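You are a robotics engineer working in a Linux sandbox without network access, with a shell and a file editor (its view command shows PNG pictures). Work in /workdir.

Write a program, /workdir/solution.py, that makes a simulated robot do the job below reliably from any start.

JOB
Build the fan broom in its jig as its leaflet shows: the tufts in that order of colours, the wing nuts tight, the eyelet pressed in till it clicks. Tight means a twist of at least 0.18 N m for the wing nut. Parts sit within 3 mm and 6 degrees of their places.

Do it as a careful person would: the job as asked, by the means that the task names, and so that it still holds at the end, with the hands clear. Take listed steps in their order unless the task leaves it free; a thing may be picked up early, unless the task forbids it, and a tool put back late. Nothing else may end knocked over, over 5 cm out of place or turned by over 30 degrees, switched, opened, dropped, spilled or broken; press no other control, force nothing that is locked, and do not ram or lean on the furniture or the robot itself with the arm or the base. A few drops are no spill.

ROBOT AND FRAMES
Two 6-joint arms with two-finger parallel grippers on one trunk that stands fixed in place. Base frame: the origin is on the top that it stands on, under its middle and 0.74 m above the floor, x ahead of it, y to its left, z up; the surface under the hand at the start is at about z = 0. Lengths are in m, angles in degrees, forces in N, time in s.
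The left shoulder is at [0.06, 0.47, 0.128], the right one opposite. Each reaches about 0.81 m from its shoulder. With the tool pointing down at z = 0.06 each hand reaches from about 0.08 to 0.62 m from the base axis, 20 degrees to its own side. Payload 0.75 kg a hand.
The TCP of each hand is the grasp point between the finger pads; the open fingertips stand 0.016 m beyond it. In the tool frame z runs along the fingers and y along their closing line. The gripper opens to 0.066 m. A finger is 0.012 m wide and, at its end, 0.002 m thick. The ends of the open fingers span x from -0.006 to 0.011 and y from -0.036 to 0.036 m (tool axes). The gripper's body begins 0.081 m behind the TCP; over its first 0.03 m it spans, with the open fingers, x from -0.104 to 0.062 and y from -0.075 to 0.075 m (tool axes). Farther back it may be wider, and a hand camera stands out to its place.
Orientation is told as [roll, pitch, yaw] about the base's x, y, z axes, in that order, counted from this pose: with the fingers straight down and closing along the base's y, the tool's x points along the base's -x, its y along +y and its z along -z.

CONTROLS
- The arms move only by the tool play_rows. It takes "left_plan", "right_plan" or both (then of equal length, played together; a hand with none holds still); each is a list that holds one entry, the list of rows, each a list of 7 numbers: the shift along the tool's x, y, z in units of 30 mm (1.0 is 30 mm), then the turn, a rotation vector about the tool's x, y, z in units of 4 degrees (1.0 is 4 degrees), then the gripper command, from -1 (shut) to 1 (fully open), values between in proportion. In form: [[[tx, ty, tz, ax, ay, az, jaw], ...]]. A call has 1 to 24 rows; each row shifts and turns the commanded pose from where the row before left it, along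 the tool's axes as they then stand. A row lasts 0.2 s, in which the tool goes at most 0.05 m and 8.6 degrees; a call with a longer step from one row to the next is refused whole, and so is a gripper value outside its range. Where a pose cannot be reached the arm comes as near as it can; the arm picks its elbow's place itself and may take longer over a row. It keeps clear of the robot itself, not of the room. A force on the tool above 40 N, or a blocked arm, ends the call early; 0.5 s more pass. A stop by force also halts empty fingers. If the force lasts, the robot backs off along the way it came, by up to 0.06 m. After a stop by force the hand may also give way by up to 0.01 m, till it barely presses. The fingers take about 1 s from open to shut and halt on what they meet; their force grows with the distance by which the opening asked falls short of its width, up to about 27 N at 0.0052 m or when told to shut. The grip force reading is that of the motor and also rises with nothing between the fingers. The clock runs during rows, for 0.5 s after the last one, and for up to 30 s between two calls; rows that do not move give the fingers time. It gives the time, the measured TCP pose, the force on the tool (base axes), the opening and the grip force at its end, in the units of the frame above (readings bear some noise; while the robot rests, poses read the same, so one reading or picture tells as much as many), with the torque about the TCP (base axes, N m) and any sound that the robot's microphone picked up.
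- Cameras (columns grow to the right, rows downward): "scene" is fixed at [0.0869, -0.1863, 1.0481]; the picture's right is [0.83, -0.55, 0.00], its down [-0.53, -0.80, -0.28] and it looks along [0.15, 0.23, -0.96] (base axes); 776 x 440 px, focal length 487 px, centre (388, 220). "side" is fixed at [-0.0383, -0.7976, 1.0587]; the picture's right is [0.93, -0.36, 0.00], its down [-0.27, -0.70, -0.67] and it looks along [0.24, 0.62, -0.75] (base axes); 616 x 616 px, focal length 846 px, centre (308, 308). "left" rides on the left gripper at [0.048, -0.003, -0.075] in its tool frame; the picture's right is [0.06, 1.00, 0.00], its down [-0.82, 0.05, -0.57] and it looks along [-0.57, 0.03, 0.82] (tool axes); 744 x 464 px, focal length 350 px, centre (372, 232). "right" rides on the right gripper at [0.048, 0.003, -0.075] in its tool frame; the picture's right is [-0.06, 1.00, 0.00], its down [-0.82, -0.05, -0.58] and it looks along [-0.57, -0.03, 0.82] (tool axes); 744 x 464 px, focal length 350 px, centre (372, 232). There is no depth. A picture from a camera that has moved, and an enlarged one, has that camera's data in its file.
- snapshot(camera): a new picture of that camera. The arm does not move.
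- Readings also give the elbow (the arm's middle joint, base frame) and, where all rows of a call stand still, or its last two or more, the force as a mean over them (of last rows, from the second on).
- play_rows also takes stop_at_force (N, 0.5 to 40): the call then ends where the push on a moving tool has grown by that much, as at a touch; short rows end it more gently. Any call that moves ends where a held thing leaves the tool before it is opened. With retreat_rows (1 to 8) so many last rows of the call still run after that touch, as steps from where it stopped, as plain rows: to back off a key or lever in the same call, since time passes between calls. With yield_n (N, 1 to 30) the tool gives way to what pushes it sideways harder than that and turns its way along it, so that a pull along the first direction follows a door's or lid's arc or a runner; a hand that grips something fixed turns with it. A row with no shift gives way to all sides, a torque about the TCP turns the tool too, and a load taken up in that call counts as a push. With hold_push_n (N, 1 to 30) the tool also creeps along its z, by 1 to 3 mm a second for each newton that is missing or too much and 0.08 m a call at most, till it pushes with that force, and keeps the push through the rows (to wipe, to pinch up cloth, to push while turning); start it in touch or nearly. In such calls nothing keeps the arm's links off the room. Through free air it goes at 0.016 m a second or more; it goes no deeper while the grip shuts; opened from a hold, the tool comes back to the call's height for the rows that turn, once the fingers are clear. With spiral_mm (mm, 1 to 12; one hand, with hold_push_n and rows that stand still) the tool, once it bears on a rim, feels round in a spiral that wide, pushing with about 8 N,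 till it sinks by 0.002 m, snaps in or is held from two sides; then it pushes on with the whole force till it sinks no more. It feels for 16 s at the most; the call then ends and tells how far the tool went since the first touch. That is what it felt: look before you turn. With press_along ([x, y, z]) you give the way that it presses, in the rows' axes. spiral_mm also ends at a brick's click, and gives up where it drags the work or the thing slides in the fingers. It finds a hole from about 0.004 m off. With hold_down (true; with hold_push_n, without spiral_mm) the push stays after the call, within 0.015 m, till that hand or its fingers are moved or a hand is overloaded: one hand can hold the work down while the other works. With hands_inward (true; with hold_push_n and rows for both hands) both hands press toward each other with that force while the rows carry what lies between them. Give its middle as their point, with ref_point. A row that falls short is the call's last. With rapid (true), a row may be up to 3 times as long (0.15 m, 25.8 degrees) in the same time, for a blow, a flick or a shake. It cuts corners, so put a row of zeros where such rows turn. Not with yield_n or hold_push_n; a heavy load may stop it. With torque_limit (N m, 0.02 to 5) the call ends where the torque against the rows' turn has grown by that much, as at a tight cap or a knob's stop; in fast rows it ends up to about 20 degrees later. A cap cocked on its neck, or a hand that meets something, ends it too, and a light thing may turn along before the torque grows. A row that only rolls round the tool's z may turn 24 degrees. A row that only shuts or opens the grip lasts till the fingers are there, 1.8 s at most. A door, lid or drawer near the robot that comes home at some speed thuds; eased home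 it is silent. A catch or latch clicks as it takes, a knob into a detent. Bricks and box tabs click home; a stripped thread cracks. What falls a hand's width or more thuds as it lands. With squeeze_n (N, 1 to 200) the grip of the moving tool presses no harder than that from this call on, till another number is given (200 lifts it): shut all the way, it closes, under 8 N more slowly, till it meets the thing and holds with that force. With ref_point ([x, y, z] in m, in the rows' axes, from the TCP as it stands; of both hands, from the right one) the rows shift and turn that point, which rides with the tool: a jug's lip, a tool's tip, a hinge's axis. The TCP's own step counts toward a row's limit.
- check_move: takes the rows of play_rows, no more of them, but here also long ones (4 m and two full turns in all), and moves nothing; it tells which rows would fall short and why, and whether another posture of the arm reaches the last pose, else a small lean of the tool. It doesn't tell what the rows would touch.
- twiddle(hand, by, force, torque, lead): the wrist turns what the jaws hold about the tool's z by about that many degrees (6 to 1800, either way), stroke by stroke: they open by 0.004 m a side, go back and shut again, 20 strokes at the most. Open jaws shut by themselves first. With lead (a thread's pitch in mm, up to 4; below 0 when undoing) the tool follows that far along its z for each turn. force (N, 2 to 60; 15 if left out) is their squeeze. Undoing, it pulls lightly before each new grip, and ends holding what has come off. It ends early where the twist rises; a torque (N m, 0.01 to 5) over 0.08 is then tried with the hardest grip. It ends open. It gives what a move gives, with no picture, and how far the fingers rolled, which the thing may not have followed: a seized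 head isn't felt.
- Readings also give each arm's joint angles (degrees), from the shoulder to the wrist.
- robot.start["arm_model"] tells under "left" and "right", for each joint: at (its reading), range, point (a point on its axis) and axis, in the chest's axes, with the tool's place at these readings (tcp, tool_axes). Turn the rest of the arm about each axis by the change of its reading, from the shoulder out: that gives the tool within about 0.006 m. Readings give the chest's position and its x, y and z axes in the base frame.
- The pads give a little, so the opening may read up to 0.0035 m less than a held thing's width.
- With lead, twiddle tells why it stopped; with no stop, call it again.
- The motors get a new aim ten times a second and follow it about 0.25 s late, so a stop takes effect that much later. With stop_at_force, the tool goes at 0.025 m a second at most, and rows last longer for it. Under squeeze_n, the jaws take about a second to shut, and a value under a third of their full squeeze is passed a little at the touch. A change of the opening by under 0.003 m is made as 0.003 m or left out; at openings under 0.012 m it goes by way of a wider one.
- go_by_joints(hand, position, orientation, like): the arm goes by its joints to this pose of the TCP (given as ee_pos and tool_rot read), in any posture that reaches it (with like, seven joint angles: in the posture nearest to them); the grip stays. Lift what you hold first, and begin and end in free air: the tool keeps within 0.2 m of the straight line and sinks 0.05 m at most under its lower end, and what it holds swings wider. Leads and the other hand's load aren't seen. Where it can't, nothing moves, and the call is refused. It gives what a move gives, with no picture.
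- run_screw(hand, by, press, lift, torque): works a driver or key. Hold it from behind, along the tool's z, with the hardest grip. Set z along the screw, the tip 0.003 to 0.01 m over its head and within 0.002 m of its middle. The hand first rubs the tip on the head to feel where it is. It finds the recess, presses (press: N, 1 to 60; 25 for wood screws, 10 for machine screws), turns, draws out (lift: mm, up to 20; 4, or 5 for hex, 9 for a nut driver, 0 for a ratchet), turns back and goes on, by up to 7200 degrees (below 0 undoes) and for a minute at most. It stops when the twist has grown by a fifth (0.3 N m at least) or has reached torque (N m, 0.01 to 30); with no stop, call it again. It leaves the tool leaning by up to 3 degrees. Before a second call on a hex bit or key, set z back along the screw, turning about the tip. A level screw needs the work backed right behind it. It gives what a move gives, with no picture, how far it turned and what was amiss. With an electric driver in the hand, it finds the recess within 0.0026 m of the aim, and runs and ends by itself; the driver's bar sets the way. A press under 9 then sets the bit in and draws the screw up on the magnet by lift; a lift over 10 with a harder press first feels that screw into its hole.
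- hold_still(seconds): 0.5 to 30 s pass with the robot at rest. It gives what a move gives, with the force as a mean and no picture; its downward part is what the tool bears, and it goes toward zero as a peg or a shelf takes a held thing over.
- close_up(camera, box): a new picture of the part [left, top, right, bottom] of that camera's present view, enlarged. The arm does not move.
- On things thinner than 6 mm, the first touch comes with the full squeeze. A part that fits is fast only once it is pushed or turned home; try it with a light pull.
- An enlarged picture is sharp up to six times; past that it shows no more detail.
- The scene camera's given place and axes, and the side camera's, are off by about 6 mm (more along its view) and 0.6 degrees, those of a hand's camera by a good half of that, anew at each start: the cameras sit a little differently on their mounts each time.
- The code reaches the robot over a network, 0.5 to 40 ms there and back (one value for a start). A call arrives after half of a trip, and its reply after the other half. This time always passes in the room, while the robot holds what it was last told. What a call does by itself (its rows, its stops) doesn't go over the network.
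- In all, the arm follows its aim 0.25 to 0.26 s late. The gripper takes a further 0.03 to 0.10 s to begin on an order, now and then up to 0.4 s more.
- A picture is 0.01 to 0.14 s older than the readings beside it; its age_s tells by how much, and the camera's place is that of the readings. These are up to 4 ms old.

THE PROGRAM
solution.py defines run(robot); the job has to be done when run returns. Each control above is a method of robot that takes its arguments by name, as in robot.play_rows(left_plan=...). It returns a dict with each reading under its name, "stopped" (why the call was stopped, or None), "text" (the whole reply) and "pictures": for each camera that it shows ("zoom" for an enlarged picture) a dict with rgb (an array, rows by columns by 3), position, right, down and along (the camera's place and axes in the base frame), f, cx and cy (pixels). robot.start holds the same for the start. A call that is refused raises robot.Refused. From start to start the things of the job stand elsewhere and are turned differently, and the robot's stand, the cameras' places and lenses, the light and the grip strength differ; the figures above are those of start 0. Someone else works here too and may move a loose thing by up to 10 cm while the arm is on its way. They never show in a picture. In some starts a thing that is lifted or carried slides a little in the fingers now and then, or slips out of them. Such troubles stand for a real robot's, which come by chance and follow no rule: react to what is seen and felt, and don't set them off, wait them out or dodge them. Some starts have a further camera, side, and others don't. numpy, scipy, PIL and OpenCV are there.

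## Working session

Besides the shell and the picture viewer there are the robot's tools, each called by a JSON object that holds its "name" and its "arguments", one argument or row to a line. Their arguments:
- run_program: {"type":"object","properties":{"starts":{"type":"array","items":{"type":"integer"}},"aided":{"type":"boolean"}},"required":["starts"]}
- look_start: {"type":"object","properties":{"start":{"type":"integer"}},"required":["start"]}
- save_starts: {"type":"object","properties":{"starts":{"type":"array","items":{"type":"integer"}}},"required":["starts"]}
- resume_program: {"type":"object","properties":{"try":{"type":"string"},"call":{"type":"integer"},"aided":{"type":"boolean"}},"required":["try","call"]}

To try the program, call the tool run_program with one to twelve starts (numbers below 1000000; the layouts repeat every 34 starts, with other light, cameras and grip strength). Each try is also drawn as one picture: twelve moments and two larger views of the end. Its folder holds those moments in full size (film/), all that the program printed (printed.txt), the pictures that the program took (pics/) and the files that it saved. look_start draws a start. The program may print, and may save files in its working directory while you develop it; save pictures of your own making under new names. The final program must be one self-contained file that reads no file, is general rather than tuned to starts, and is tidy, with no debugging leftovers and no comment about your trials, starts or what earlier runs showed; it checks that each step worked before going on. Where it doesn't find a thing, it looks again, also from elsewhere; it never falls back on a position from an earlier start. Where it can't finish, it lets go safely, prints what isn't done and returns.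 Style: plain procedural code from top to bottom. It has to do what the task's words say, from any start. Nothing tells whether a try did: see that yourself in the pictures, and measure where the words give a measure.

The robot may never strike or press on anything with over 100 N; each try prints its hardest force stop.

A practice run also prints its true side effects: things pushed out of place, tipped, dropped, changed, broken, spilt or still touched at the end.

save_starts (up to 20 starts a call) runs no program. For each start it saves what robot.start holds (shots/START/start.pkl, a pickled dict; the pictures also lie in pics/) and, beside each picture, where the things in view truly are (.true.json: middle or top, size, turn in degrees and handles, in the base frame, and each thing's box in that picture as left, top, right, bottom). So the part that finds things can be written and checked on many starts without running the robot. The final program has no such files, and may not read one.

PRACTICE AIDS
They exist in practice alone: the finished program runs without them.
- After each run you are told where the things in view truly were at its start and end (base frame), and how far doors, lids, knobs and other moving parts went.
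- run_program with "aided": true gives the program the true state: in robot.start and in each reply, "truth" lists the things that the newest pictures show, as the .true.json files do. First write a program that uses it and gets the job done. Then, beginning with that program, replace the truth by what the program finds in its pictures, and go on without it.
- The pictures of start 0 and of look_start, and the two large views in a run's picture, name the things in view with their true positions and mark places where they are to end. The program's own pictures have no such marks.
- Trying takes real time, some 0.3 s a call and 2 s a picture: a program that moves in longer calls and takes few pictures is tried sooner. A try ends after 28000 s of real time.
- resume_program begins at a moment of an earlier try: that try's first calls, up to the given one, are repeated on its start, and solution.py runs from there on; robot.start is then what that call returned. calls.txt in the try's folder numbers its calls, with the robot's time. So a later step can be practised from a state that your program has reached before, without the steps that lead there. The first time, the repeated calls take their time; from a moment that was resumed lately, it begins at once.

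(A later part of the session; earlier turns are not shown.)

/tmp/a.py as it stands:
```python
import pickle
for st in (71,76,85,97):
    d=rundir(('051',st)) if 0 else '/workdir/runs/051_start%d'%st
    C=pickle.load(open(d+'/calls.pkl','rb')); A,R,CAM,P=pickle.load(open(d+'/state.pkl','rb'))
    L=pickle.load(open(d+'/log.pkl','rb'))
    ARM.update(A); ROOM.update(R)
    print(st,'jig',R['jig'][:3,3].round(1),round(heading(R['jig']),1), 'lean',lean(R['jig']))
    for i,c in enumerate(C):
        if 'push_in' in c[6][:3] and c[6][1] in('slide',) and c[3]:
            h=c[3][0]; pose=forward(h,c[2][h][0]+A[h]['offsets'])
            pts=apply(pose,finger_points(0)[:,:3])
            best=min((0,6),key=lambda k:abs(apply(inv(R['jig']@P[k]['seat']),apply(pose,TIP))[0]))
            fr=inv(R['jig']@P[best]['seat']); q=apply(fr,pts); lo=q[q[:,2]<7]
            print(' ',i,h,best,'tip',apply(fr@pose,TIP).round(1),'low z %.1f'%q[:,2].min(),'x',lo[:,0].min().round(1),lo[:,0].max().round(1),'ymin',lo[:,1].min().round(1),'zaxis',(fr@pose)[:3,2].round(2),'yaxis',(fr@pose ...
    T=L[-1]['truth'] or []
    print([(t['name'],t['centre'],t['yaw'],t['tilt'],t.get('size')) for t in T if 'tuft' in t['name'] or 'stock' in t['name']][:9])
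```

```bash
cd /workdir; sed -i "s/if 'push_in' in c\[6\]\[:3\] and c\[6\]\[1\] in('slide',) and c\[3\]:/if 'push_in' in c[6][:6] and 'slide' in c[6] and c[3]:/" /tmp/a.py; sed -i '/print(\[(t\[/d' /tmp/a.py; dev/py < /tmp/a.py
```

```text
71 jig [ 334.7 -136.6    0. ] 0.0 lean 0.0
  282 left 0 tip [  0.5 184.   -3.9] low z -4.0 x -6.4 8.9 ymin 178.2 zaxis [-0. -0. -1.] yaxis [ 0.  1. -0.] [ 0. -1.  4.]
  283 left 0 tip [  1.7 170.9  -4.1] low z -4.2 x -5.3 10.1 ymin 165.2 zaxis [ 0. -0. -1.] yaxis [-0.  1. -0.] [-6.  8.  1.]
  284 left 0 tip [  0.4 183.4  -4.3] low z -4.3 x -6.6 8.8 ymin 177.6 zaxis [ 0. -0. -1.] yaxis [-0.01  1.   -0.  ] [ 8. -9. -2.]
  291 left 6 tip [ -0.6 226.7  -4.3] low z -7.5 x -36.3 4.0 ymin 179.2 zaxis [ 0.48  0.41 -0.78] yaxis [ 0.22 -0.91 -0.34] [-6.  7.  1.]
  292 left 6 tip [  0.1 210.   -4.6] low z -7.8 x -35.6 4.8 ymin 162.5 zaxis [ 0.48  0.4  -0.78] yaxis [ 0.22 -0.91 -0.34] [-6.  7.  2.]
  293 left 6 tip [ -0.1 226.9  -6.3] low z -9.5 x -36.0 4.6 ymin 179.6 zaxis [ 0.48  0.41 -0.78] yaxis [ 0.21 -0.91 -0.35] [  8. -10.  -5.]
  317 left 6 tip [  0.  225.6  -4.8] low z -7.9 x -35.6 4.7 ymin 178.1 zaxis [ 0.48  0.41 -0.78] yaxis [ 0.22 -0.91 -0.34] [-6.  7.  3.]
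  318 left 6 tip [  0.5 208.7  -4.5] low z -7.7 x -35.2 5.1 ymin 161.2 zaxis [ 0.48  0.41 -0.78] yaxis [ 0.22 -0.91 -0.34] [-7.  8.  2.]
  319 left 6 tip [ -0.  226.5  -7. ] low z -10.2 x -35.9 4.6 ymin 179.2 zaxis [ 0.48  0.41 -0.78] yaxis [ 0.22 -0.91 -0.34] [ 9. -9. -4.]
  343 left 6 tip [ -0.1 226.   -5.4] low z -8.6 x -35.7 4.5 ymin 178.4 zaxis [ 0.48  0.41 -0.78] yaxis [ 0.22 -0.91 -0.34] [-6.  6.  2.]
  344 left 6 tip [  0.8 205.4  -3.9] low z -7.0 x -35.1 5.4 ymin 158.1 zaxis [ 0.48  0.4  -0.78] yaxis [ 0.22 -0.91 -0.34] [-4.  5.  2.]
  345 left 6 tip [ -0.5 227.1  -6.4] low z -9.6 x -36.4 4.2 ymin 179.8 zaxis [ 0.48  0.41 -0.78] yaxis [ 0.21 -0.91 -0.35] [ 8. -9. -4.]
  369 left 6 tip [ -0.4 226.4  -4.2] low z -7.3 x -36.2 4.3 ymin 179.1 zaxis [ 0.48  0.4  -0.78] yaxis [ 0.22 -0.92 -0.34] [-5.  5.  2.]
  370 left 6 tip [  0.2 203.8  -6.1] low z -9.3 x -35.4 4.9 ymin 156.3 zaxis [ 0.48  0.41 -0.78] yaxis [ 0.22 -0.91 -0.34] [-6.  7.  2.]
  371 left 6 tip [  0.6 227.   -6.8] low z -9.9 x -35.3 5.3 ymin 179.7 zaxis [ 0.48  0.41 -0.78] yaxis [ 0.21 -0.91 -0.35] [ 8. -9. -4.]
76 jig [ 343.4 -134.4    0. ] 0.5 lean 0.0
  281 left 0 tip [  0.7 184.4  -3.9] low z -4.0 x -6.2 9.1 ymin 178.6 zaxis [ 0. -0. -1.] yaxis [-0.  1. -0.] [ 1. -1.  5.]
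  282 left 0 tip [  1.3 171.4  -4.3] low z -4.4 x -5.7 9.6 ymin 165.6 zaxis [ 0. -0. -1.] yaxis [-0.  1. -0.] [-7. 10.  2.]
  283 left 0 tip [  0.8 183.1  -2.2] low z -2.3 x -5.5 8.1 ymin 178.6 zaxis [ 0. -0. -1.] yaxis [-0.  1. -0.] [ 8. -9. -1.]
  289 left 6 tip [  0.8 185.5  -3.2] low z -4.6 x -9.9 6.1 ymin 178.2 zaxis [ 0.27  0.   -0.96] yaxis [-0.  1.  0.] [ 2. -2.  3.]
  290 left 6 tip [ -0.4 174.5  -5.8] low z -7.2 x -11.1 5.2 ymin 167.2 zaxis [ 0.27  0.   -0.96] yaxis [-0.01  1.   -0.  ] [-9. 10.  1.]
  291 left 6 tip [  0.9 185.   -5.1] low z -6.5 x -9.8 6.4 ymin 177.8 zaxis [ 0.28 -0.   -0.96] yaxis [-0.  1. -0.] [ 12. -11.  -2.]
85 jig [ 384.9 -140.4    0. ] 0.1 lean 0.0
  332 left 0 tip [  0.5 187.1  -3.2] low z -3.3 x -6.5 8.9 ymin 181.3 zaxis [ 0.01 -0.   -1.  ] yaxis [ 0.  1. -0.] [ 1. -0.  3.]
  333 left 0 tip [  3.1 171.7  -4.3] low z -4.3 x -3.8 11.5 ymin 165.8 zaxis [ 0.  0. -1.] yaxis [-0.  1.  0.] [-8. 10.  2.]
  334 left 0 tip [  0.9 188.   -4.4] low z -4.4 x -6.1 9.2 ymin 182.2 zaxis [ 0. -0. -1.] yaxis [-0.  1. -0.] [ 8. -9. -1.]
  340 left 6 tip [ -1.6 187.5  -5.7] low z -7.7 x -15.5 3.0 ymin 178.8 zaxis [ 0.4   0.   -0.92] yaxis [-0.  1.  0.] [-8.  7.  2.]
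  342 left 6 tip [ -0.2 173.7  -5. ] low z -7.0 x -14.2 4.4 ymin 165.0 zaxis [ 0.41 -0.   -0.91] yaxis [-0.    1.   -0.01] [-1.  2.  2.]
  343 left 6 tip [ -0.  186.   -5.1] low z -7.2 x -14.0 4.5 ymin 177.2 zaxis [ 0.41  0.   -0.91] yaxis [-0.  1.  0.] [10. -8. -1.]
97 jig [386.   7.   0.] -1.2 lean 0.0
  368 left 0 tip [ -0.6 182.7  -4. ] low z -4.0 x -7.6 7.7 ymin 176.9 zaxis [ 0.01 -0.   -1.  ] yaxis [ 0.  1. -0.] [ 1. -0.  3.]
  369 left 0 tip [  1.2 171.7  -4.5] low z -4.5 x -5.8 9.6 ymin 165.8 zaxis [-0.  0. -1.] yaxis [-0.  1.  0.] [-6.  6. -0.]
  370 left 0 tip [  1.5 183.   -4.1] low z -4.1 x -5.5 9.8 ymin 177.2 zaxis [ 0.01 -0.   -1.  ] yaxis [ 0.  1. -0.] [ 9. -4. -2.]
  376 left 6 tip [ -0.1 186.   -3.6] low z -4.5 x -9.2 7.0 ymin 177.2 zaxis [ 0.14  0.14 -0.98] yaxis [-0.01  0.99  0.14] [ 2. -1.  3.]
  377 left 6 tip [ -0.5 174.4  -4.3] low z -5.2 x -9.7 6.6 ymin 165.5 zaxis [ 0.14  0.14 -0.98] yaxis [-0.02  0.99  0.14] [12. -6. -1.]
  378 left 6 tip [ -1.5 187.6  -4.2] low z -5.1 x -10.7 5.6 ymin 178.7 zaxis [ 0.14  0.14 -0.98] yaxis [-0.02  0.99  0.14] [-9.  5.  1.]
```

```bash
cd /workdir; cat src/h_handle.py
```

```text
# ---------------------------------------------------------------- picking up and putting down

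# How high over its seat a part begins to go in, and how high it is let go.
SEATING = {'tuft': (13., .5), 'clamp': (21.3, 1.5), 'washer': (12.3, 5.5), 'nut': (4., -1.), 'eyelet': (10.5, 0.)}
# How far the plate and the clamp can move against the stock.
PLAY = np.array([1.5, 2, 1, 1.2, 1, .6])
# Where to aim, try by try, outward and sideways from the shoulder. A soft arm that presses down slides outward.
AIMS = ((-.2, 0), (-1.1, 0), (.8, 0), (-.2, 1), (-.2, -1), (-2, 0), (-1.1, 1.3), (-1.1, -1.3))


def name(part):
    return {BLUE: 'blue ', YELLOW: 'yellow ', RED: 'red ', GREEN: 'green ', None: ''}[part['colour']] + part['kind']


def offset(part, pose, other):
    """How far the part's middle lies off between two of its poses, and how far it is turned."""
    return norm(middle_of(part, pose) - middle_of(part, other)), norm(untwist(inv(pose) @ other)[3:])


def close_look(hand, part, pose, margin):
    return take_close(hand, apply(pose, part['model']['points']), margin)


def clear_look(hand, part, margin):
    """A close look at a loose part, without what may stand between it and the camera."""
    pic = close_look(hand, part, part['pose'], margin)
    sight = np.vstack([apply(part['pose'], part['model']['points']), pic['pose'][:3, 3]])
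    bodies = [apply(ROOM['jig'], corners) for corners, _ in jig_solids()]
    return without(pic, [body for body in bodies if (beyond(faces(body), sight).min(0) < -4).all()], 1.5)


def forget(part, reason):
    """Note that the part is not where it was thought to be."""
    part.update(last=middle_of(part), pose=None, done=False, moves=0)
    rebuild_jig()
    raise Trouble(f'the {name(part)} {reason}')


def find_again(hand, part):
    """Look for the part about where it should lie."""
    pic, middle = clear_look(hand, part, 22), middle_of(part)
    if part['kind'] in METAL:
        score, _, pose = recognise(pic, middle, 16, [part])
        unmoved, share = fit_part(pic, part, part['pose'], 2.5, 3)
        pose = unmoved if share > max(.7, score - .25) else pose if score > .9 else None
    else:
        pose = fit_coloured(pic, part, part['pose'])
    if pose is None:
        ROOM['mistakes'].append((part['kind'], middle))
        forget(part, 'was not where it had been seen')
    part['pose'] = min(alike(part, levelled(part, pose)), key=lambda same: offset(part, same, part['pose'])[1])


def pick(hand, part, hold):
    """Take hold of the part and lift it; tells whether it lay as planned."""
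    arm, planned = ARM[hand], part['pose']
    take_turn(hand)
    arm['jaw'] = FULL_OPEN
    travel(hand, stand_off(planned @ hold['pose']))
    find_again(hand, part)
    moved = max(offset(part, planned, part['pose']))
    before, now = (effort(hand, pose @ hold['pose'], hold['opening'], obstacles(part)) for pose in (planned, part['pose']))
    if moved > 14 or (moved > 3 and now > before + 3):
        return False
    arm['jaw'] = min(FULL_OPEN, hold['opening'] + 14)
    go(hand, shift(z=HOVER) @ part['pose'] @ hold['pose'], 20, 1.5)
    pic = clear_look(hand, part, 8)
    pose, share = max((fit_part(pic, part, part['pose'], doubt) for doubt in (2, 4)), key=lambda fit: fit[1])
    if len(outline(part['model'], pic, part['pose'])[0]) < 30:
        pose = part['pose']
    elif share < .4:
        forget(part, 'was gone when the hand came down')
    if not close_on(hand, pose @ hold['pose'], hold):
        back_off(hand, hold['opening'])
        raise Trouble(f'the fingers missed the {name(part)}')
    held = inv(tool(hand)) @ pose
    arm.update(part=part, hold=hold)
    note_held(hand, shift(y=-apply(held @ hold['pose'], hold['pinch'])[1]) @ held)
    slide(hand, shift(z=20) @ tool(hand), 7)
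    check_hold(hand)
    return True


def close_on(hand, goal, hold):
    """Bring the fingers round a part and shut them; tells whether they hold it."""
    jaws(hand, hold['opening'])
    poised = shift(z=2.5 * hold['touches']) @ goal
    slide(hand, shift(z=3) @ poised, 5)
    settle(hand, poised, .8, 3)
    if hold['touches']:
        touch_down(hand, goal)
    relax(hand)
    if apply(tool(hand), TIP)[2] > apply(goal, TIP)[2] + 4.5:
        return False
    jaws(hand, 0)
    return hold['width'] - 5 < ARM[hand]['width'] < hold['width'] + 3


def note_held(hand, held):
    corners = apply(held, np.vstack(ARM[hand]['part']['pieces'])[::2])
    ARM[hand].update(held=held, load=np.c_[corners, np.zeros(len(corners))])


def is_holding(hand):
    return ARM[hand]['part'] is not None and ARM[hand]['width'] > ARM[hand]['hold']['width'] - 6


def look_in_hand(hand):
    """See how the part sits in the fingers, for it may have slid; tells whether it was made out."""
    arm, part = ARM[hand], ARM[hand]['part']
    if not is_holding(hand):
        raise Trouble(f'the {name(part)} slipped out of the fingers')
    pic = close_look(hand, part, tool(hand) @ arm['held'], 10)
    pose = track(pic, part, pic['tool'] @ arm['held'], pic['tool'] @ shift(*arm['hold']['pinch']))
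    if pose is not None:
        note_held(hand, inv(pic['tool']) @ pose)
    return pose is not None


def check_hold(hand):
    """Make sure that the part sits in the fingers about as it should."""
    arm = ARM[hand]
    if not look_in_hand(hand) or lean(arm['hold']['pose'] @ arm['held']) > 22:
        raise Trouble(f'the {name(arm["part"])} sits askew in the fingers')


def track(pic, part, known, pinch):
    """The pose of a held part, which can only have slid and turned about the pinch, or None."""
    reaches = np.array((3, 1.5, .7, 0) if part['kind'] in METAL else (9, 6, 3, 0)) * pic['f'] / 100
    expected, best = max(len(outline(part['model'], pic, known)[0]), 25), (.33, None)
    rolls = (0, -13, 13) if part['kind'] == 'nut' else (0,)
    for x, z, angle, rolled in itertools.product((0, -5, 5), (0, 4), (0, -15, 15, -35, 35, -55, 55), rolls):
        guess = pinch @ shift(x, 0, z) @ turn('y', angle) @ inv(pinch) @ known @ turn('z', rolled)
        pose, share, count = fit_model(part['model'], pic, guess, (3, .5, 1.5, 1.5, 6, 2), reaches, pinch)[:3]
        best = max(best, (min(share, count / expected) - .12 * bool(x or z or angle), pose), key=lambda fit: fit[0])
        if best[0] > .62:
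            break
    return best[1]


def back_off(hand, opening):
    """Let go, lift the fingers clear and draw the hand back."""
    jaws(hand, opening)
    ARM[hand].update(load=np.zeros((0, 4)), part=None)
    pose = tool(hand)
    up, back = straight(hand, pose, shift(z=HOVER) @ pose, 10), joints_for(hand, stand_off(pose))
    path = up + [back] if up and back is not None else straight(hand, pose, pose @ shift(z=-45), 10) or raised(hand, pose)
    if path:
        glide(hand, path)
    jaws(hand, FULL_OPEN)


def put_down(hand, release):
    """Set the held part down on the table in this pose."""
    arm, part = ARM[hand], ARM[hand]['part']
    travel(hand, shift(z=15) @ release @ inv(arm['held']))
    check_hold(hand)
    goal = shift(z=-.5) @ release @ inv(arm['held'])
    slide(hand, shift(z=4) @ goal, 4)
    slide(hand, goal, 2)
    part.update(pose=tool(hand) @ arm['held'], moves=part['moves'] + 1)
    back_off(hand, arm['hold']['opening'])
    find_again(hand, part)


def put_aside(hand):
    """Put what the hand holds back where it lay on the table, or else at the handiest free place."""
    arm, part = ARM[hand], ARM[hand]['part']
    solids = obstacles(part)
    rests = [(0, part['pose'])] if floor_of(part, part['pose']) == 0 else []
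    rests += [(8, rest) for rest in resting_places(part, [hand], tool(hand)[:3, 3], solids + seated_hulls(PARTS))]
    poses = [(detour + cost + rise, shift(z=rise) @ release) for rise in (0, 3, 6, 12) for detour, rest in rests
             for cost, release in releases(part, rest)]
    for held in (arm['held'], inv(arm['hold']['pose'])):
        release = easiest([(0, hand, dict(arm['hold'], pose=inv(held)))], poses, solids)[3]
        if release is not None:
            travel(hand, shift(z=15) @ release @ inv(held))
            slide(hand, release @ inv(held), 3)
            break
    part['pose'] = tool(hand) @ arm['held']
    back_off(hand, arm['hold']['opening'])


def recover():
    """After a trouble, put down what a hand still holds, or note where it fell."""
    for hand in HANDS:
        arm, part = ARM[hand], ARM[hand]['part']
        if part is not None:
            jaws(hand, 0)
            if is_holding(hand):
                put_aside(hand)
            else:
                part.update(last=middle_of(part, tool(hand) @ arm['held']), pose=None)
                arm.update(load=np.zeros((0, 4)), part=None)


# ---------------------------------------------------------------- fitting the parts into the jig

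def look_at_seat(hand, seat, guess):
    """The stock's pose as the hand's camera has it, about this seat; the stock has some play in its jig."""
    pic, part = take(hand), ARM[hand]['part']
    for piece in part['pieces'] if part else ():
        hide(pic, pic['tool'] @ ARM[hand]['held'], piece, 5)
    doubt, middle = np.r_[3, 3, 2, .5, .5, .5, PLAY / 2], shift(*seat[:3, 3])
    fits = (fit_model(ROOM['model'], pic, guess, doubt, reaches, guess @ middle, play=ROOM['play'])
            for reaches in ((4, 3, 3), (8, 4, 3), (14, 8, 4, 3)))
    pose, share, _, _, found = max(fits, key=lambda fit: fit[1] - .02 * norm((fit[0] @ middle - guess @ middle)[:3, 3]))
    if share < .4:
        return guess
    ROOM['play'] = np.clip(found, -PLAY, PLAY)
    return pose


def find_mark(hand, jig):
    """How far the stud or the hole that the held part is meant for lies off its place."""
    part = ARM[hand]['part']
    if part['kind'] == 'eyelet':
        top, model = HANDLE_TOP, make_model([(prism(circle(6.5, corners=32), HANDLE_TOP - .02, HANDLE_TOP), HOLE)], .5, BROWN)
    else:
        top, model = STUD_TOP, make_model([(stud_solid(STUD_TOP - 8, corners=24), STEEL)], .5, DULL)
    place = jig @ shift(*(STUDS[1] if part['kind'] == 'clamp' else part['seat'][:2, 3]))
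    pic = take_close(hand, apply(place, model['points']), 8)
    score, pose = next(match_outline(pic, model, [place], apply(place, (0, 0, top)), 3.5, 12, .15), (0, None))
    return shift(*(inv(place) @ pose)[:2, 3]) if score > .45 else np.eye(4)


def look_past(hand, seat):
    """Hold the part beside and over its seat, so that the camera sees that; gives the stock's pose and the seat in it."""
    arm, part = ARM[hand], ARM[hand]['part']
    above = ROOM['jig'] @ shift(0, 30 * (part['kind'] == 'clamp'), SEATING[part['kind']][0]) @ seat @ inv(arm['held'])
    back = -np.r_[above[:2, 0], 0] * (part['kind'] != 'tuft')
    poses = [shift(*(back * way + (0, 0, height))) @ above for way, height in ((24, 17), (14, 24), (0, 36), (0, 17))]
    pivot = flat(*poses[2][:2, 3], bearing(hand, above[:3, 3]), poses[2][2, 3])
    poses += [pivot @ turn('y', -leaning) @ inv(pivot) @ poses[2] for leaning in range(2, 15, 2)]
    travel(hand, within_reach(hand, poses))
    check_hold(hand)
    jig = look_at_seat(hand, seat, ROOM['jig'])
    return jig, seat if part['kind'] == 'tuft' else find_mark(hand, jig) @ seat


def held_off(hand, pose, q=None):
    """How far the held part's foot is from where it would be in this pose, and how far it is turned from it."""
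    arm = ARM[hand]
    now, foot = forward(hand, (arm['q'] if q is None else q) + arm['offsets']) @ arm['held'], (0, MIDDLE[arm['part']['kind']][1], 0)
    return np.r_[apply(now, foot) - apply(pose, foot), wrap(heading(now) - heading(pose))]


def sink(hand, goal, drop):
    """Let the held part down by so much, towards a pose.

    Friction spoils every turning back, so shoulder and elbow only go on as they went; waist and wrist make up for the miss.
    """
    arm, steering = ARM[hand], np.eye(6)[[0, 4, 5]]
    end = inverse(hand, shift(z=-drop) @ tool(hand)) - arm['offsets']
    miss, *others = (held_off(hand, goal, q)[[0, 1, 3]] for q in (end, *(end + steering)))
    step = end - arm['q'] - .7 * np.clip(miss @ inv(others - miss), (-.6, -1.2, -3), (.6, 1.2, 3)) @ steering
    sent = inverse(hand, arm['sent'])
    lead = np.clip((sent - arm['q']) * np.sign(step), FRICTION, 3 * FRICTION) * np.clip(step / FINE, -1, 1)
    sent[[0, 5]] = (arm['q'] + lead)[[0, 5]]
    play(hand, [forward(hand, sent + step)])


def lower(hand, goal):
    """Lower the held part step by step, till it has come to this pose or sticks."""
    lag, left = 0, held_off(hand, goal)[2]
    while left > .8 and lag < 6:
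        drop = np.clip(left, 1.5, 2.5)
        sink(hand, goal, drop)
        before, left = left, held_off(hand, goal)[2]
        lag = max(0, lag + drop - (before - left))


def try_seat(hand, seat, aim):
    """One try at getting the held part into its seat; gives the stock's pose and the seat in it, or None.

    A tuft is let down short of its slot's end, or of the clamp if that is on already, and then pushed in.
    """
    arm, part = ARM[hand], ARM[hand]['part']
    entry, release = SEATING[part['kind']]
    jig, seat = look_past(hand, seat)
    short = seat @ shift(y=41 if seated('clamp') else 4) if part['kind'] == 'tuft' else seat
    aimed = shift(*apply(turn('z', bearing(hand, tool(hand)[:3, 3])), (*aim, 0)))

    def straight_by(height):
        return shift(z=height) @ tool(hand)

    slide(hand, within_reach(hand, (shift(z=entry + height) @ jig @ short @ inv(arm['held']) for height in (21, 16, 11, 7))), 8)
    slide(hand, straight_by(-5), 2.5)
    lower(hand, aimed @ shift(z=entry + 6) @ jig @ short)
    check_hold(hand)
    lower(hand, aimed @ shift(z=entry - 5) @ jig @ short)
    doubtful = not look_in_hand(hand) and part['kind'] == 'washer'
    height = held_off(hand, jig @ short)[2]
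    if doubtful or height > entry - 2.3 or lean(tool(hand) @ arm['held']) > 12:
        slide(hand, straight_by(entry + 7 - height), 4)
        return None
    if release < entry - 6:
        lower(hand, straight_by(release - height) @ arm['held'])
    if part['kind'] == 'tuft':
        slide(hand, shift(z=release) @ jig @ seat @ shift(y=-3) @ inv(arm['held']), 2)
    return jig, seat


def insert(hand, planned):
    """Bring the held part to its seat, in about the planned pose, and let go there; tells whether it sits."""
    arm, part = ARM[hand], ARM[hand]['part']
    seat = shift(z=-SEATING[part['kind']][1]) @ inv(ROOM['jig']) @ planned
    jig, seat = next(filter(None, (try_seat(hand, seat, aim) for aim in AIMS)), (None, None))
    if jig is None:
        raise Trouble(f'the {name(part)} would not go in')
    part.update(last=middle_of(part, jig @ seat), pose=None)
    back_off(hand, min(arm['hold']['opening'], arm['hold']['width'] + 11))
    return check_seat(part, seat, jig, itertools.chain([hand], views_of(part['last'], 130, (60, -60), 2)))


def binding_off(pic, part, seat):
    """How far the outer end of a tuft's binding lies off its place, along the slot of this seat."""
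    along, angle = np.meshgrid(np.arange(41, 80, .5), np.radians(np.arange(-40, 41, 10)))
    pixels = project(pic, np.stack([6.8 * np.sin(angle), along, 6.8 * np.cos(angle)], -1), seat)[0]
    bound = (likeness(sample(pic['rgb'], np.clip(pixels, -9, 9999)), part['colour'], .2) > .4).mean(0) > .3
    return along[0, np.cumsum(bound - .5).argmax()] - 59.7 if in_view(pic, pixels).mean() > .8 else np.inf


def find_in_seat(pic, part, seat):
    """The pose of a part that is in this seat or close to it, or None. A nut may be turned any way, and screwed down."""
    if part['kind'] in METAL:
        is_nut = part['kind'] == 'nut'
        seat, yaws = seat @ shift(z=-2.7 * is_nut), range(0, 180, 10 if is_nut else 180)
        matches = match_outline(pic, part['model'], [seat @ turn('z', yaw) for yaw in yaws], middle_of(part, seat), 6, 28, .45)
        guesses = [max(matches, key=lambda match: match[0], default=(0, seat))[1]]
        guesses += [seat @ flat(0, 0, heading(inv(seat) @ guesses[0]) + yaw, z) for yaw in yaws[::2] for z in (-3, 3) if is_nut]
        pose, share = max((fit_part(pic, part, guess, 1.5, 2 - is_nut) for guess in guesses), key=lambda fit: fit[1])
        return pose if share > .35 + .05 * is_nut else None
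    if part['kind'] == 'tuft' and seated('clamp'):
        return seat if -4 < binding_off(pic, part, seat) < 19 else None
    return fit_coloured(pic, part, seat, height=.7)


def sits(part, pose, seat):
    """Whether the part, seen in this pose, is in the seat. A metal part is on its stud or in its hole, or else well off."""
    miss = middle_of(part, pose) - middle_of(part, seat)
    if part['kind'] in METAL:
        return norm(miss[:2]) < 4 and miss[2] < 4 and lean(pose) < 7
    return norm(miss) < 2.2 and offset(part, pose, seat)[1] < 4


def check_seat(part, seat, jig, views):
    """See whether the part sits in its seat, from these views till it is seen there, and if so make it a part of the jig."""
    for hand in views:
        jig = look_at_seat(hand, seat, jig)
        pose = find_in_seat(close_look(hand, part, jig @ seat, 12 if part['kind'] in METAL else 15), part, jig @ seat)
        if pose is not None:
            part.update(pose=ROOM['jig'] @ inv(jig) @ pose, done=sits(part, pose, jig @ seat))
        if part['done']:
            break
    rebuild_jig()
    return part['done']


def claim_seat(part, point):
    """A lost part may have dropped into a free seat at this point; then that seat becomes its own."""
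    for other in PARTS:
        place = middle_of(other, ROOM['jig'] @ other['seat'])
        if name(other) == name(part) and not other['done'] and norm((place - point)[:2]) < 18:
            if check_seat(part, other['seat'], ROOM['jig'], views_of(place, 130, (0, 60, -60), 3)):
                part['seat'], other['seat'] = other['seat'], part['seat']
            return


def inspect(part):
    """Look from two sides at a part that lies so near other things that it may have fallen onto them."""
    middle, reach = middle_of(part), 35 if part['kind'] in METAL else 130
    if distance(obstacles(part), np.array([(*middle[:2], 6)]))[0] < reach:
        around = middle + prism(circle(reach * .8, corners=4), 0, 35)
        pics = [take_close(hand, around, 5) for hand in views_of(np.r_[middle[:2], 20], 170, (75, -75, 0), 2)]
        pose = fit_fallen(pics, part) if pics else None
        part['pose'] = part['pose'] if pose is None else levelled(part, pose)


def find_lost(part):
    """Look for a part in the seat where it was last seen, if it was at one, then around there and everywhere."""
    if part['last'] is not None:
        claim_seat(part, part['last'])
    if part['pose'] is None:
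        if not search([part], part['last']):
            raise Trouble(f'the {name(part)} was not found')
        inspect(part)
        claim_seat(part, middle_of(part))


def rebuild_jig():
    """The jig's model with the parts that sit in it."""
    solids = jig_solids()
    for part in (part for part in PARTS if part['done']):
        if part['kind'] == 'clamp':
            solids += [(apply(part['seat'], corners), material) for corners, material in part['solids']]
        else:
            solids += [(apply(inv(ROOM['jig']) @ part['pose'], piece), UNSURE) for piece in part['pieces']]
    ROOM['model'] = make_model(solids, 3)


def bring(part, aside=False):
    """One move of a part, to its seat or to a better place on the table; tells whether that was all that is needed."""
    if part['pose'] is None:
        find_lost(part)
    if part['done']:
        return True
    release = shift(z=SEATING[part['kind']][1]) @ ROOM['jig'] @ part['seat']
    seats = [release @ turn('z', angle) for angle in range(0, 360, 15 if part['kind'] in METAL else 360)]
    move = plan(part, seats, aside)
    if move is None:
        ROOM['mistakes'].append((part['kind'], middle_of(part)))
        forget(part, 'lies where no hand can take it')
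    hand, hold, part['pose'], goal, seating = move
    working_at = part['pose']
    try:
        if not pick(hand, part, hold):
            return False
        working_at = goal
        if seating:
            return insert(hand, goal)
        put_down(hand, goal)
        return aside
    except Trouble:
        ROOM['misses'].append((hand, working_at @ hold['pose']))
        raise
```

```bash
cd /workdir; cat src/g_plan.py
```

```text
# ---------------------------------------------------------------- choosing holds and resting places

DETOUR = 4.


def make_hold(pose, point, width, spare, cost, seats):
    """A way to hold a part: the tool's pose on it, and the point that the fingers press on."""
    return dict(pose=pose, pinch=apply(inv(pose), point), width=width, opening=min(FULL_OPEN, width + 2 * spare),
                cost=cost, seats=seats, touches=False)


def grip(point, depth, width, spare, yaw, pitch, roll=0, cost=0., seats=True):
    """A hold with the fingertips so deep beyond the point."""
    pose = shift(*point) @ pointing(yaw, pitch, roll) @ shift(-TIP[0], 0, depth - TIP[2])
    return make_hold(pose, point, width, spare, cost + (roll / 12) ** 2, seats)


def low_grip(pose, point, across, floor, width, spare, pitch, cost=0., seats=True):
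    """A hold across a flat part that lies in this pose, with the lower corner of the fingertips on or near the floor."""
    pinch, slope, side = apply(pose, point), np.radians(abs(pitch)), 1 if pitch >= 0 else -1
    lowest = pinch[2] - abs((pose @ across)[2, 0]) * width / 2 - 5.5
    height = min(3.5, pinch[2] - floor + .4)
    beside = (min(10, height / np.tan(slope + .01)) - height / np.tan(1.29 - slope)) / 2
    touches = lowest < floor + 4
    corner = flat(*pinch[:2], heading(pose @ across) + 90, floor + .4 if touches else lowest) @ shift(side * beside)
    on_part = inv(pose) @ corner @ pointing(0, pitch) @ shift(5 * side - TIP[0], 0, -TIP[2])
    return dict(make_hold(on_part, point, width, spare, cost, seats), touches=touches)


HOLDS = {
    'tuft': [grip((0, along, 0), depth, 13.8, spare, yaw, pitch, roll, cost + 1.5 * (yaw > 0), along > 40)
             for along, depth, spare, cost in ((48, 3.5, 5.5, 0), (54, 2.5, 2.5, 4), (12, 2.5, 2.5, 6), (70, 2.5, 2.5, 12))
             for yaw in (90, -90) for pitch in range(-30, 31, 10) for roll in (-16, -8, 0, 8, 16)],
    'clamp': [grip((*polar(101, angle), 4.5), 2.5, 56, 5, yaw - angle, pitch, cost=abs(angle) / 4)
              for angle in (0, -20, 20) for yaw in (0, 180) for pitch in range(-18, 19, 6)],
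    'washer': [grip((0, 0, 1.3), 3, 22, 6, 90, pitch, cost=.3 * (pitch < 0)) for pitch in range(-24, 41, 8)]
    + [low_grip(np.eye(4), (0, 0, 1.3), np.eye(4), 0, 22, spare, pitch, cost=12 - spare)
       for spare in (6, 2.5) for pitch in range(-16, 33, 8)],
    'nut': [grip((0, 0, 5), 2.5, 14, 7, 0, pitch) for pitch in range(-25, 26, 5)],
    'eyelet': [grip((0, 0, 17), 3, 23, spare, 90, pitch, cost=6 - spare, seats=abs(pitch) < 45)
               for spare in (6, 2.5) for pitch in [*range(-40, 41, 8), *range(50, 311, 10)]]}
TIPPING = {'nut': 20, 'eyelet': 10}


def hub_grip(pose, spare, yaw, pitch, roll):
    """A hold on the ends of a lying nut's hub, with only a corner of the fingertips; a whole one would wedge between the wings."""
    corner = flat(*apply(pose, (0, 0, 6))[:2], heading(pose) + yaw, apply(pose, (0, 0, 4.5))[2] + 1.7) @ shift(np.sign(pitch))
    on_part = inv(pose) @ corner @ pointing(0, pitch, roll) @ shift(5 * np.sign(pitch) - TIP[0], 0, -TIP[2])
    return make_hold(on_part, (0, 0, 4.5), 10, spare, 5 - spare + (roll / 8) ** 2, False)


def holds_of(part, pose):
    """The holds on a part in this pose. A nut can also be taken by both wing tips or, as it lies, by the ends of its hub."""
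    if part['kind'] != 'nut':
        return HOLDS[part['kind']]
    floor = floor_of(part, pose)
    tips = [low_grip(pose, (0, 0, 16), turn('y', flip), floor, 36, spare, pitch, 7 - spare, False)
            for flip in (0, 180) for pitch in range(-50, 51, 5) for spare in (7, 3)]
    hubs = [hub_grip(pose, *way) for way in itertools.product((4.5, 3), (0, 180), (-32, -24, 24, 32), (-10, 0, 10))]
    return HOLDS['nut'] + tips + hubs * int(lean(pose) > 45)


def obstacles(other_than, give=0.):
    """The jig and all the parts but one; the fingers may push those aside by so much."""
    return ROOM['fittings'] + [solid + (0, 0, 0, give) for solid in hulls(part for part in PARTS if part is not other_than)]


def seated_hulls(parts):
    """The room that these parts will take up in the jig."""
    return hulls(dict(part, pose=ROOM['jig'] @ part['seat']) for part in parts)


def room_at(pose, opening, solids):
    """The least room about the gripper in this pose; a fingertip that would land on something leaves none at all."""
    body = distance(solids, apply(pose, BODY[:, :3])) - 1.2 * BODY[:, 3]
    points, away = finger_points(opening)[:, :3], gaps(solids, apply(pose, [(0, 0, -20)]))[0]
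    fingers = distance([solid for solid, gap in zip(solids, away) if gap < away.min() + 60], apply(pose, points))
    return min(body.min(), fingers.min()) if fingers[points[:, 2] > TIP[2] - 1].min() > .3 else -np.inf


def effort(hand, pose, opening, solids):
    """How awkward it is to work at this pose of the tool, and to come and go; infinite where it cannot be done."""
    joints = []
    for stop in (pose, shift(z=HOVER) @ pose, stand_off(pose)):
        joints.append(joints_for(hand, stop))
        if joints[-1] is None:
            return np.inf
    if (np.minimum(joints - JOINT_LOW, JOINT_HIGH - joints)[:, [0, 3, 4, 5]] < 3).any() or max(q[2] for q in joints) > 158:
        return np.inf
    points = np.vstack([BODY, finger_points(opening)])
    heights = apply(pose, points[:, :3])[:, 2] - points[:, 3]
    near = room_at(pose, opening, solids) if heights.min() > .1 else -np.inf
    far = min(heights[:len(BODY)].min(), clearance(hand, joints[0], ROOM['tall'], points)) if near > -2 else 0
    if far < 6:
        return np.inf
    stretch = max(0, 60 - min(q[2] for q in joints)) / 14
    tightness = 36 / (max(near, 0) + 1.5) ** 2 + 10 * max(-near, 0) + 20 / far
    misses = sum(np.exp(-norm(untwist(inv(pose) @ missed)) / 30) for who, missed in ROOM['misses'] if who == hand)
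    return (lean(pose) / 20) ** 2 + stretch ** 2 + tightness + (max(abs(q[5]) for q in joints) / 160) ** 8 + 8 * misses


def easiest(grasps, poses, solids, bound=np.inf):
    """The cheapest of some (cost, hand, hold) at one of some (cost, pose) of the part, as (cost, hand, hold, pose)."""
    best = (bound, None, None, None)
    for cost, hand, hold, *_ in grasps:
        for extra, pose in poses:
            down = -pose[2, :3] @ hold['pose'][:3, 2]
            if down > .5 and cost + extra + 16 * (1 - down) < best[0]:
                total = cost + extra + effort(hand, pose @ hold['pose'], hold['opening'], solids)
                if total < best[0] and is_allowed(hand, joints_for(hand, pose @ hold['pose'])):
                    best = total, hand, hold, pose
    return best


def usable(holds, poses, solids):
    """Each hand and hold that can be used at one of these poses of the part, as (cost, hand, hold, pose), easiest first."""
    found = [easiest([(hold['cost'], hand, hold)], [(0, pose) for pose in poses], solids) for hand in HANDS for hold in holds]
    return sorted((grasp for grasp in found if grasp[1]), key=lambda grasp: grasp[0])


def footprint(part, pose):
    """Points low and at the straw's height over all of the table that the part covers in this pose."""
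    cells = np.argwhere(paint(part['pieces'], shift(*-pose[:3, 3]) @ pose, 180, 6))[:, ::-1]
    return prism((cells - 30) * 6. + pose[:2, 3], 5, 27)


def is_in_the_way(part):
    """Whether the parts that go in before this one would overhang it or hem it in."""
    before = seated_hulls(itertools.takewhile(lambda other: other is not part, PARTS))
    if part['pose'] is None or not before or distance(before, middle_of(part)[None])[0] > 150:
        return False
    now, later = ([grasp[0] for grasp in usable(holds_of(part, part['pose']), alike(part, part['pose']), solids)] + [99]
                  for solids in (obstacles(part), obstacles(part) + before))
    return later[0] > now[0] + 1.5 or distance(before, footprint(part, part['pose'])).min() < 10


def resting_places(part, hands, near, solids):
    """Poses in which the part can be put down on the table, free of all else and handy for these hands."""
    cells, solids = table_cells(), solids + ROOM['tall']
    room = distance(solids, cells)
    reach = np.array([norm(cells[:, :2] - shoulder(hand)[:2], axis=1) for hand in hands])
    cost = (np.maximum(reach - 470, 0) + np.maximum(280 - reach, 0)).sum(0) / 30 + norm(cells - near, axis=1) / 200
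    cost = np.where((room > 30) & (cells[:, 0] > 40), cost + 250 / np.maximum(room, 1), np.inf)
    spots = 0
    while cost.min() < np.inf and spots < 12:
        spot = cells[cost.argmin()]
        poses = [flat(*spot[:2], yaw) @ rest for rest, span in RESTS[part['kind']][:2] for yaw in range(0, span, 20)]
        poses = [pose for pose in poses if distance(solids, footprint(part, pose)).min() > 10]
        cost[norm(cells - spot, axis=1) < (45 if poses else 5)] = np.inf
        spots += bool(poses)
        yield from poses


def releases(part, rest):
    """The (cost, pose) in which the part can be let go so that it comes to this rest."""
    most = TIPPING.get(part['kind'], 0) * (lean(rest) < 1)
    return [((tip / 8) ** 2, shift(z=7 * np.sin(np.radians(abs(tip)))) @ pose @ turn('x', tip))
            for tip in sorted(range(-most, most + 1, 5), key=abs) for pose in alike(part, rest)]


def onward_cost(part, rest, gives, solids, bound):
    """What it costs to go on from a rest: to the seat, or else by a hold from the part's top, which can set it upright."""
    poses, later = [(0, pose) for pose in alike(part, rest)], gives[0][0] + 3 * DETOUR * (1 + part['moves'])
    cost = easiest(gives[:40], poses, solids, bound)[0]
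    holds = [hold for hold in holds_of(part, rest) if hold['pose'][2, 2] < -.55] if cost > later else []
    return easiest([(later + hold['cost'], hand, hold) for hand in HANDS for hold in holds], poses, solids, cost)[0]


def plan(part, seats, aside=False):
    """The next move of a part, straight to a seat or to a rest from which that is easier; None if there is none.

    Gives the hand, the hold, the part's pose as that hold counts it, the pose to bring it to, and whether that is a seat.
    """
    solids, holds = obstacles(part), holds_of(part, part['pose'])
    takes = next(filter(None, (usable(holds, alike(part, part['pose']), obstacles(part, give)) for give in (0, 1.5, 3))), None)
    gives = usable([hold for hold in holds if hold['seats']], seats, solids)
    if not gives:
        raise Trouble(f'the seat of the {part["kind"]} is blocked or out of reach')
    if not takes:
        return None
    best = min(((take[0] + give[0] - take[2]['cost'], *take[1:], give[3], True) for take in takes for give in gives
                if take[1] == give[1] and take[2] is give[2] and not aside), key=lambda move: move[0], default=(np.inf,))
    least = DETOUR + takes[0][0] + gives[0][0]
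    later = solids + seated_hulls(PARTS)
    for rest in resting_places(part, {takes[0][1], gives[0][1]}, middle_of(part), later) if best[0] > least + 2 else ():
        bound = best[0] - DETOUR - takes[0][0]
        onward = onward_cost(part, rest, gives, later, bound)
        if onward >= bound:
            continue
        cost, hand, hold, release = easiest(takes, releases(part, rest), solids, best[0] - DETOUR - onward)
        if hand:
            start = next(take[3] for take in takes if take[1] == hand and take[2] is hold)
            best = DETOUR + onward + cost, hand, hold, start, release, False
    ROOM['plan cost'] = best[0]
    return best[1:] or None
```

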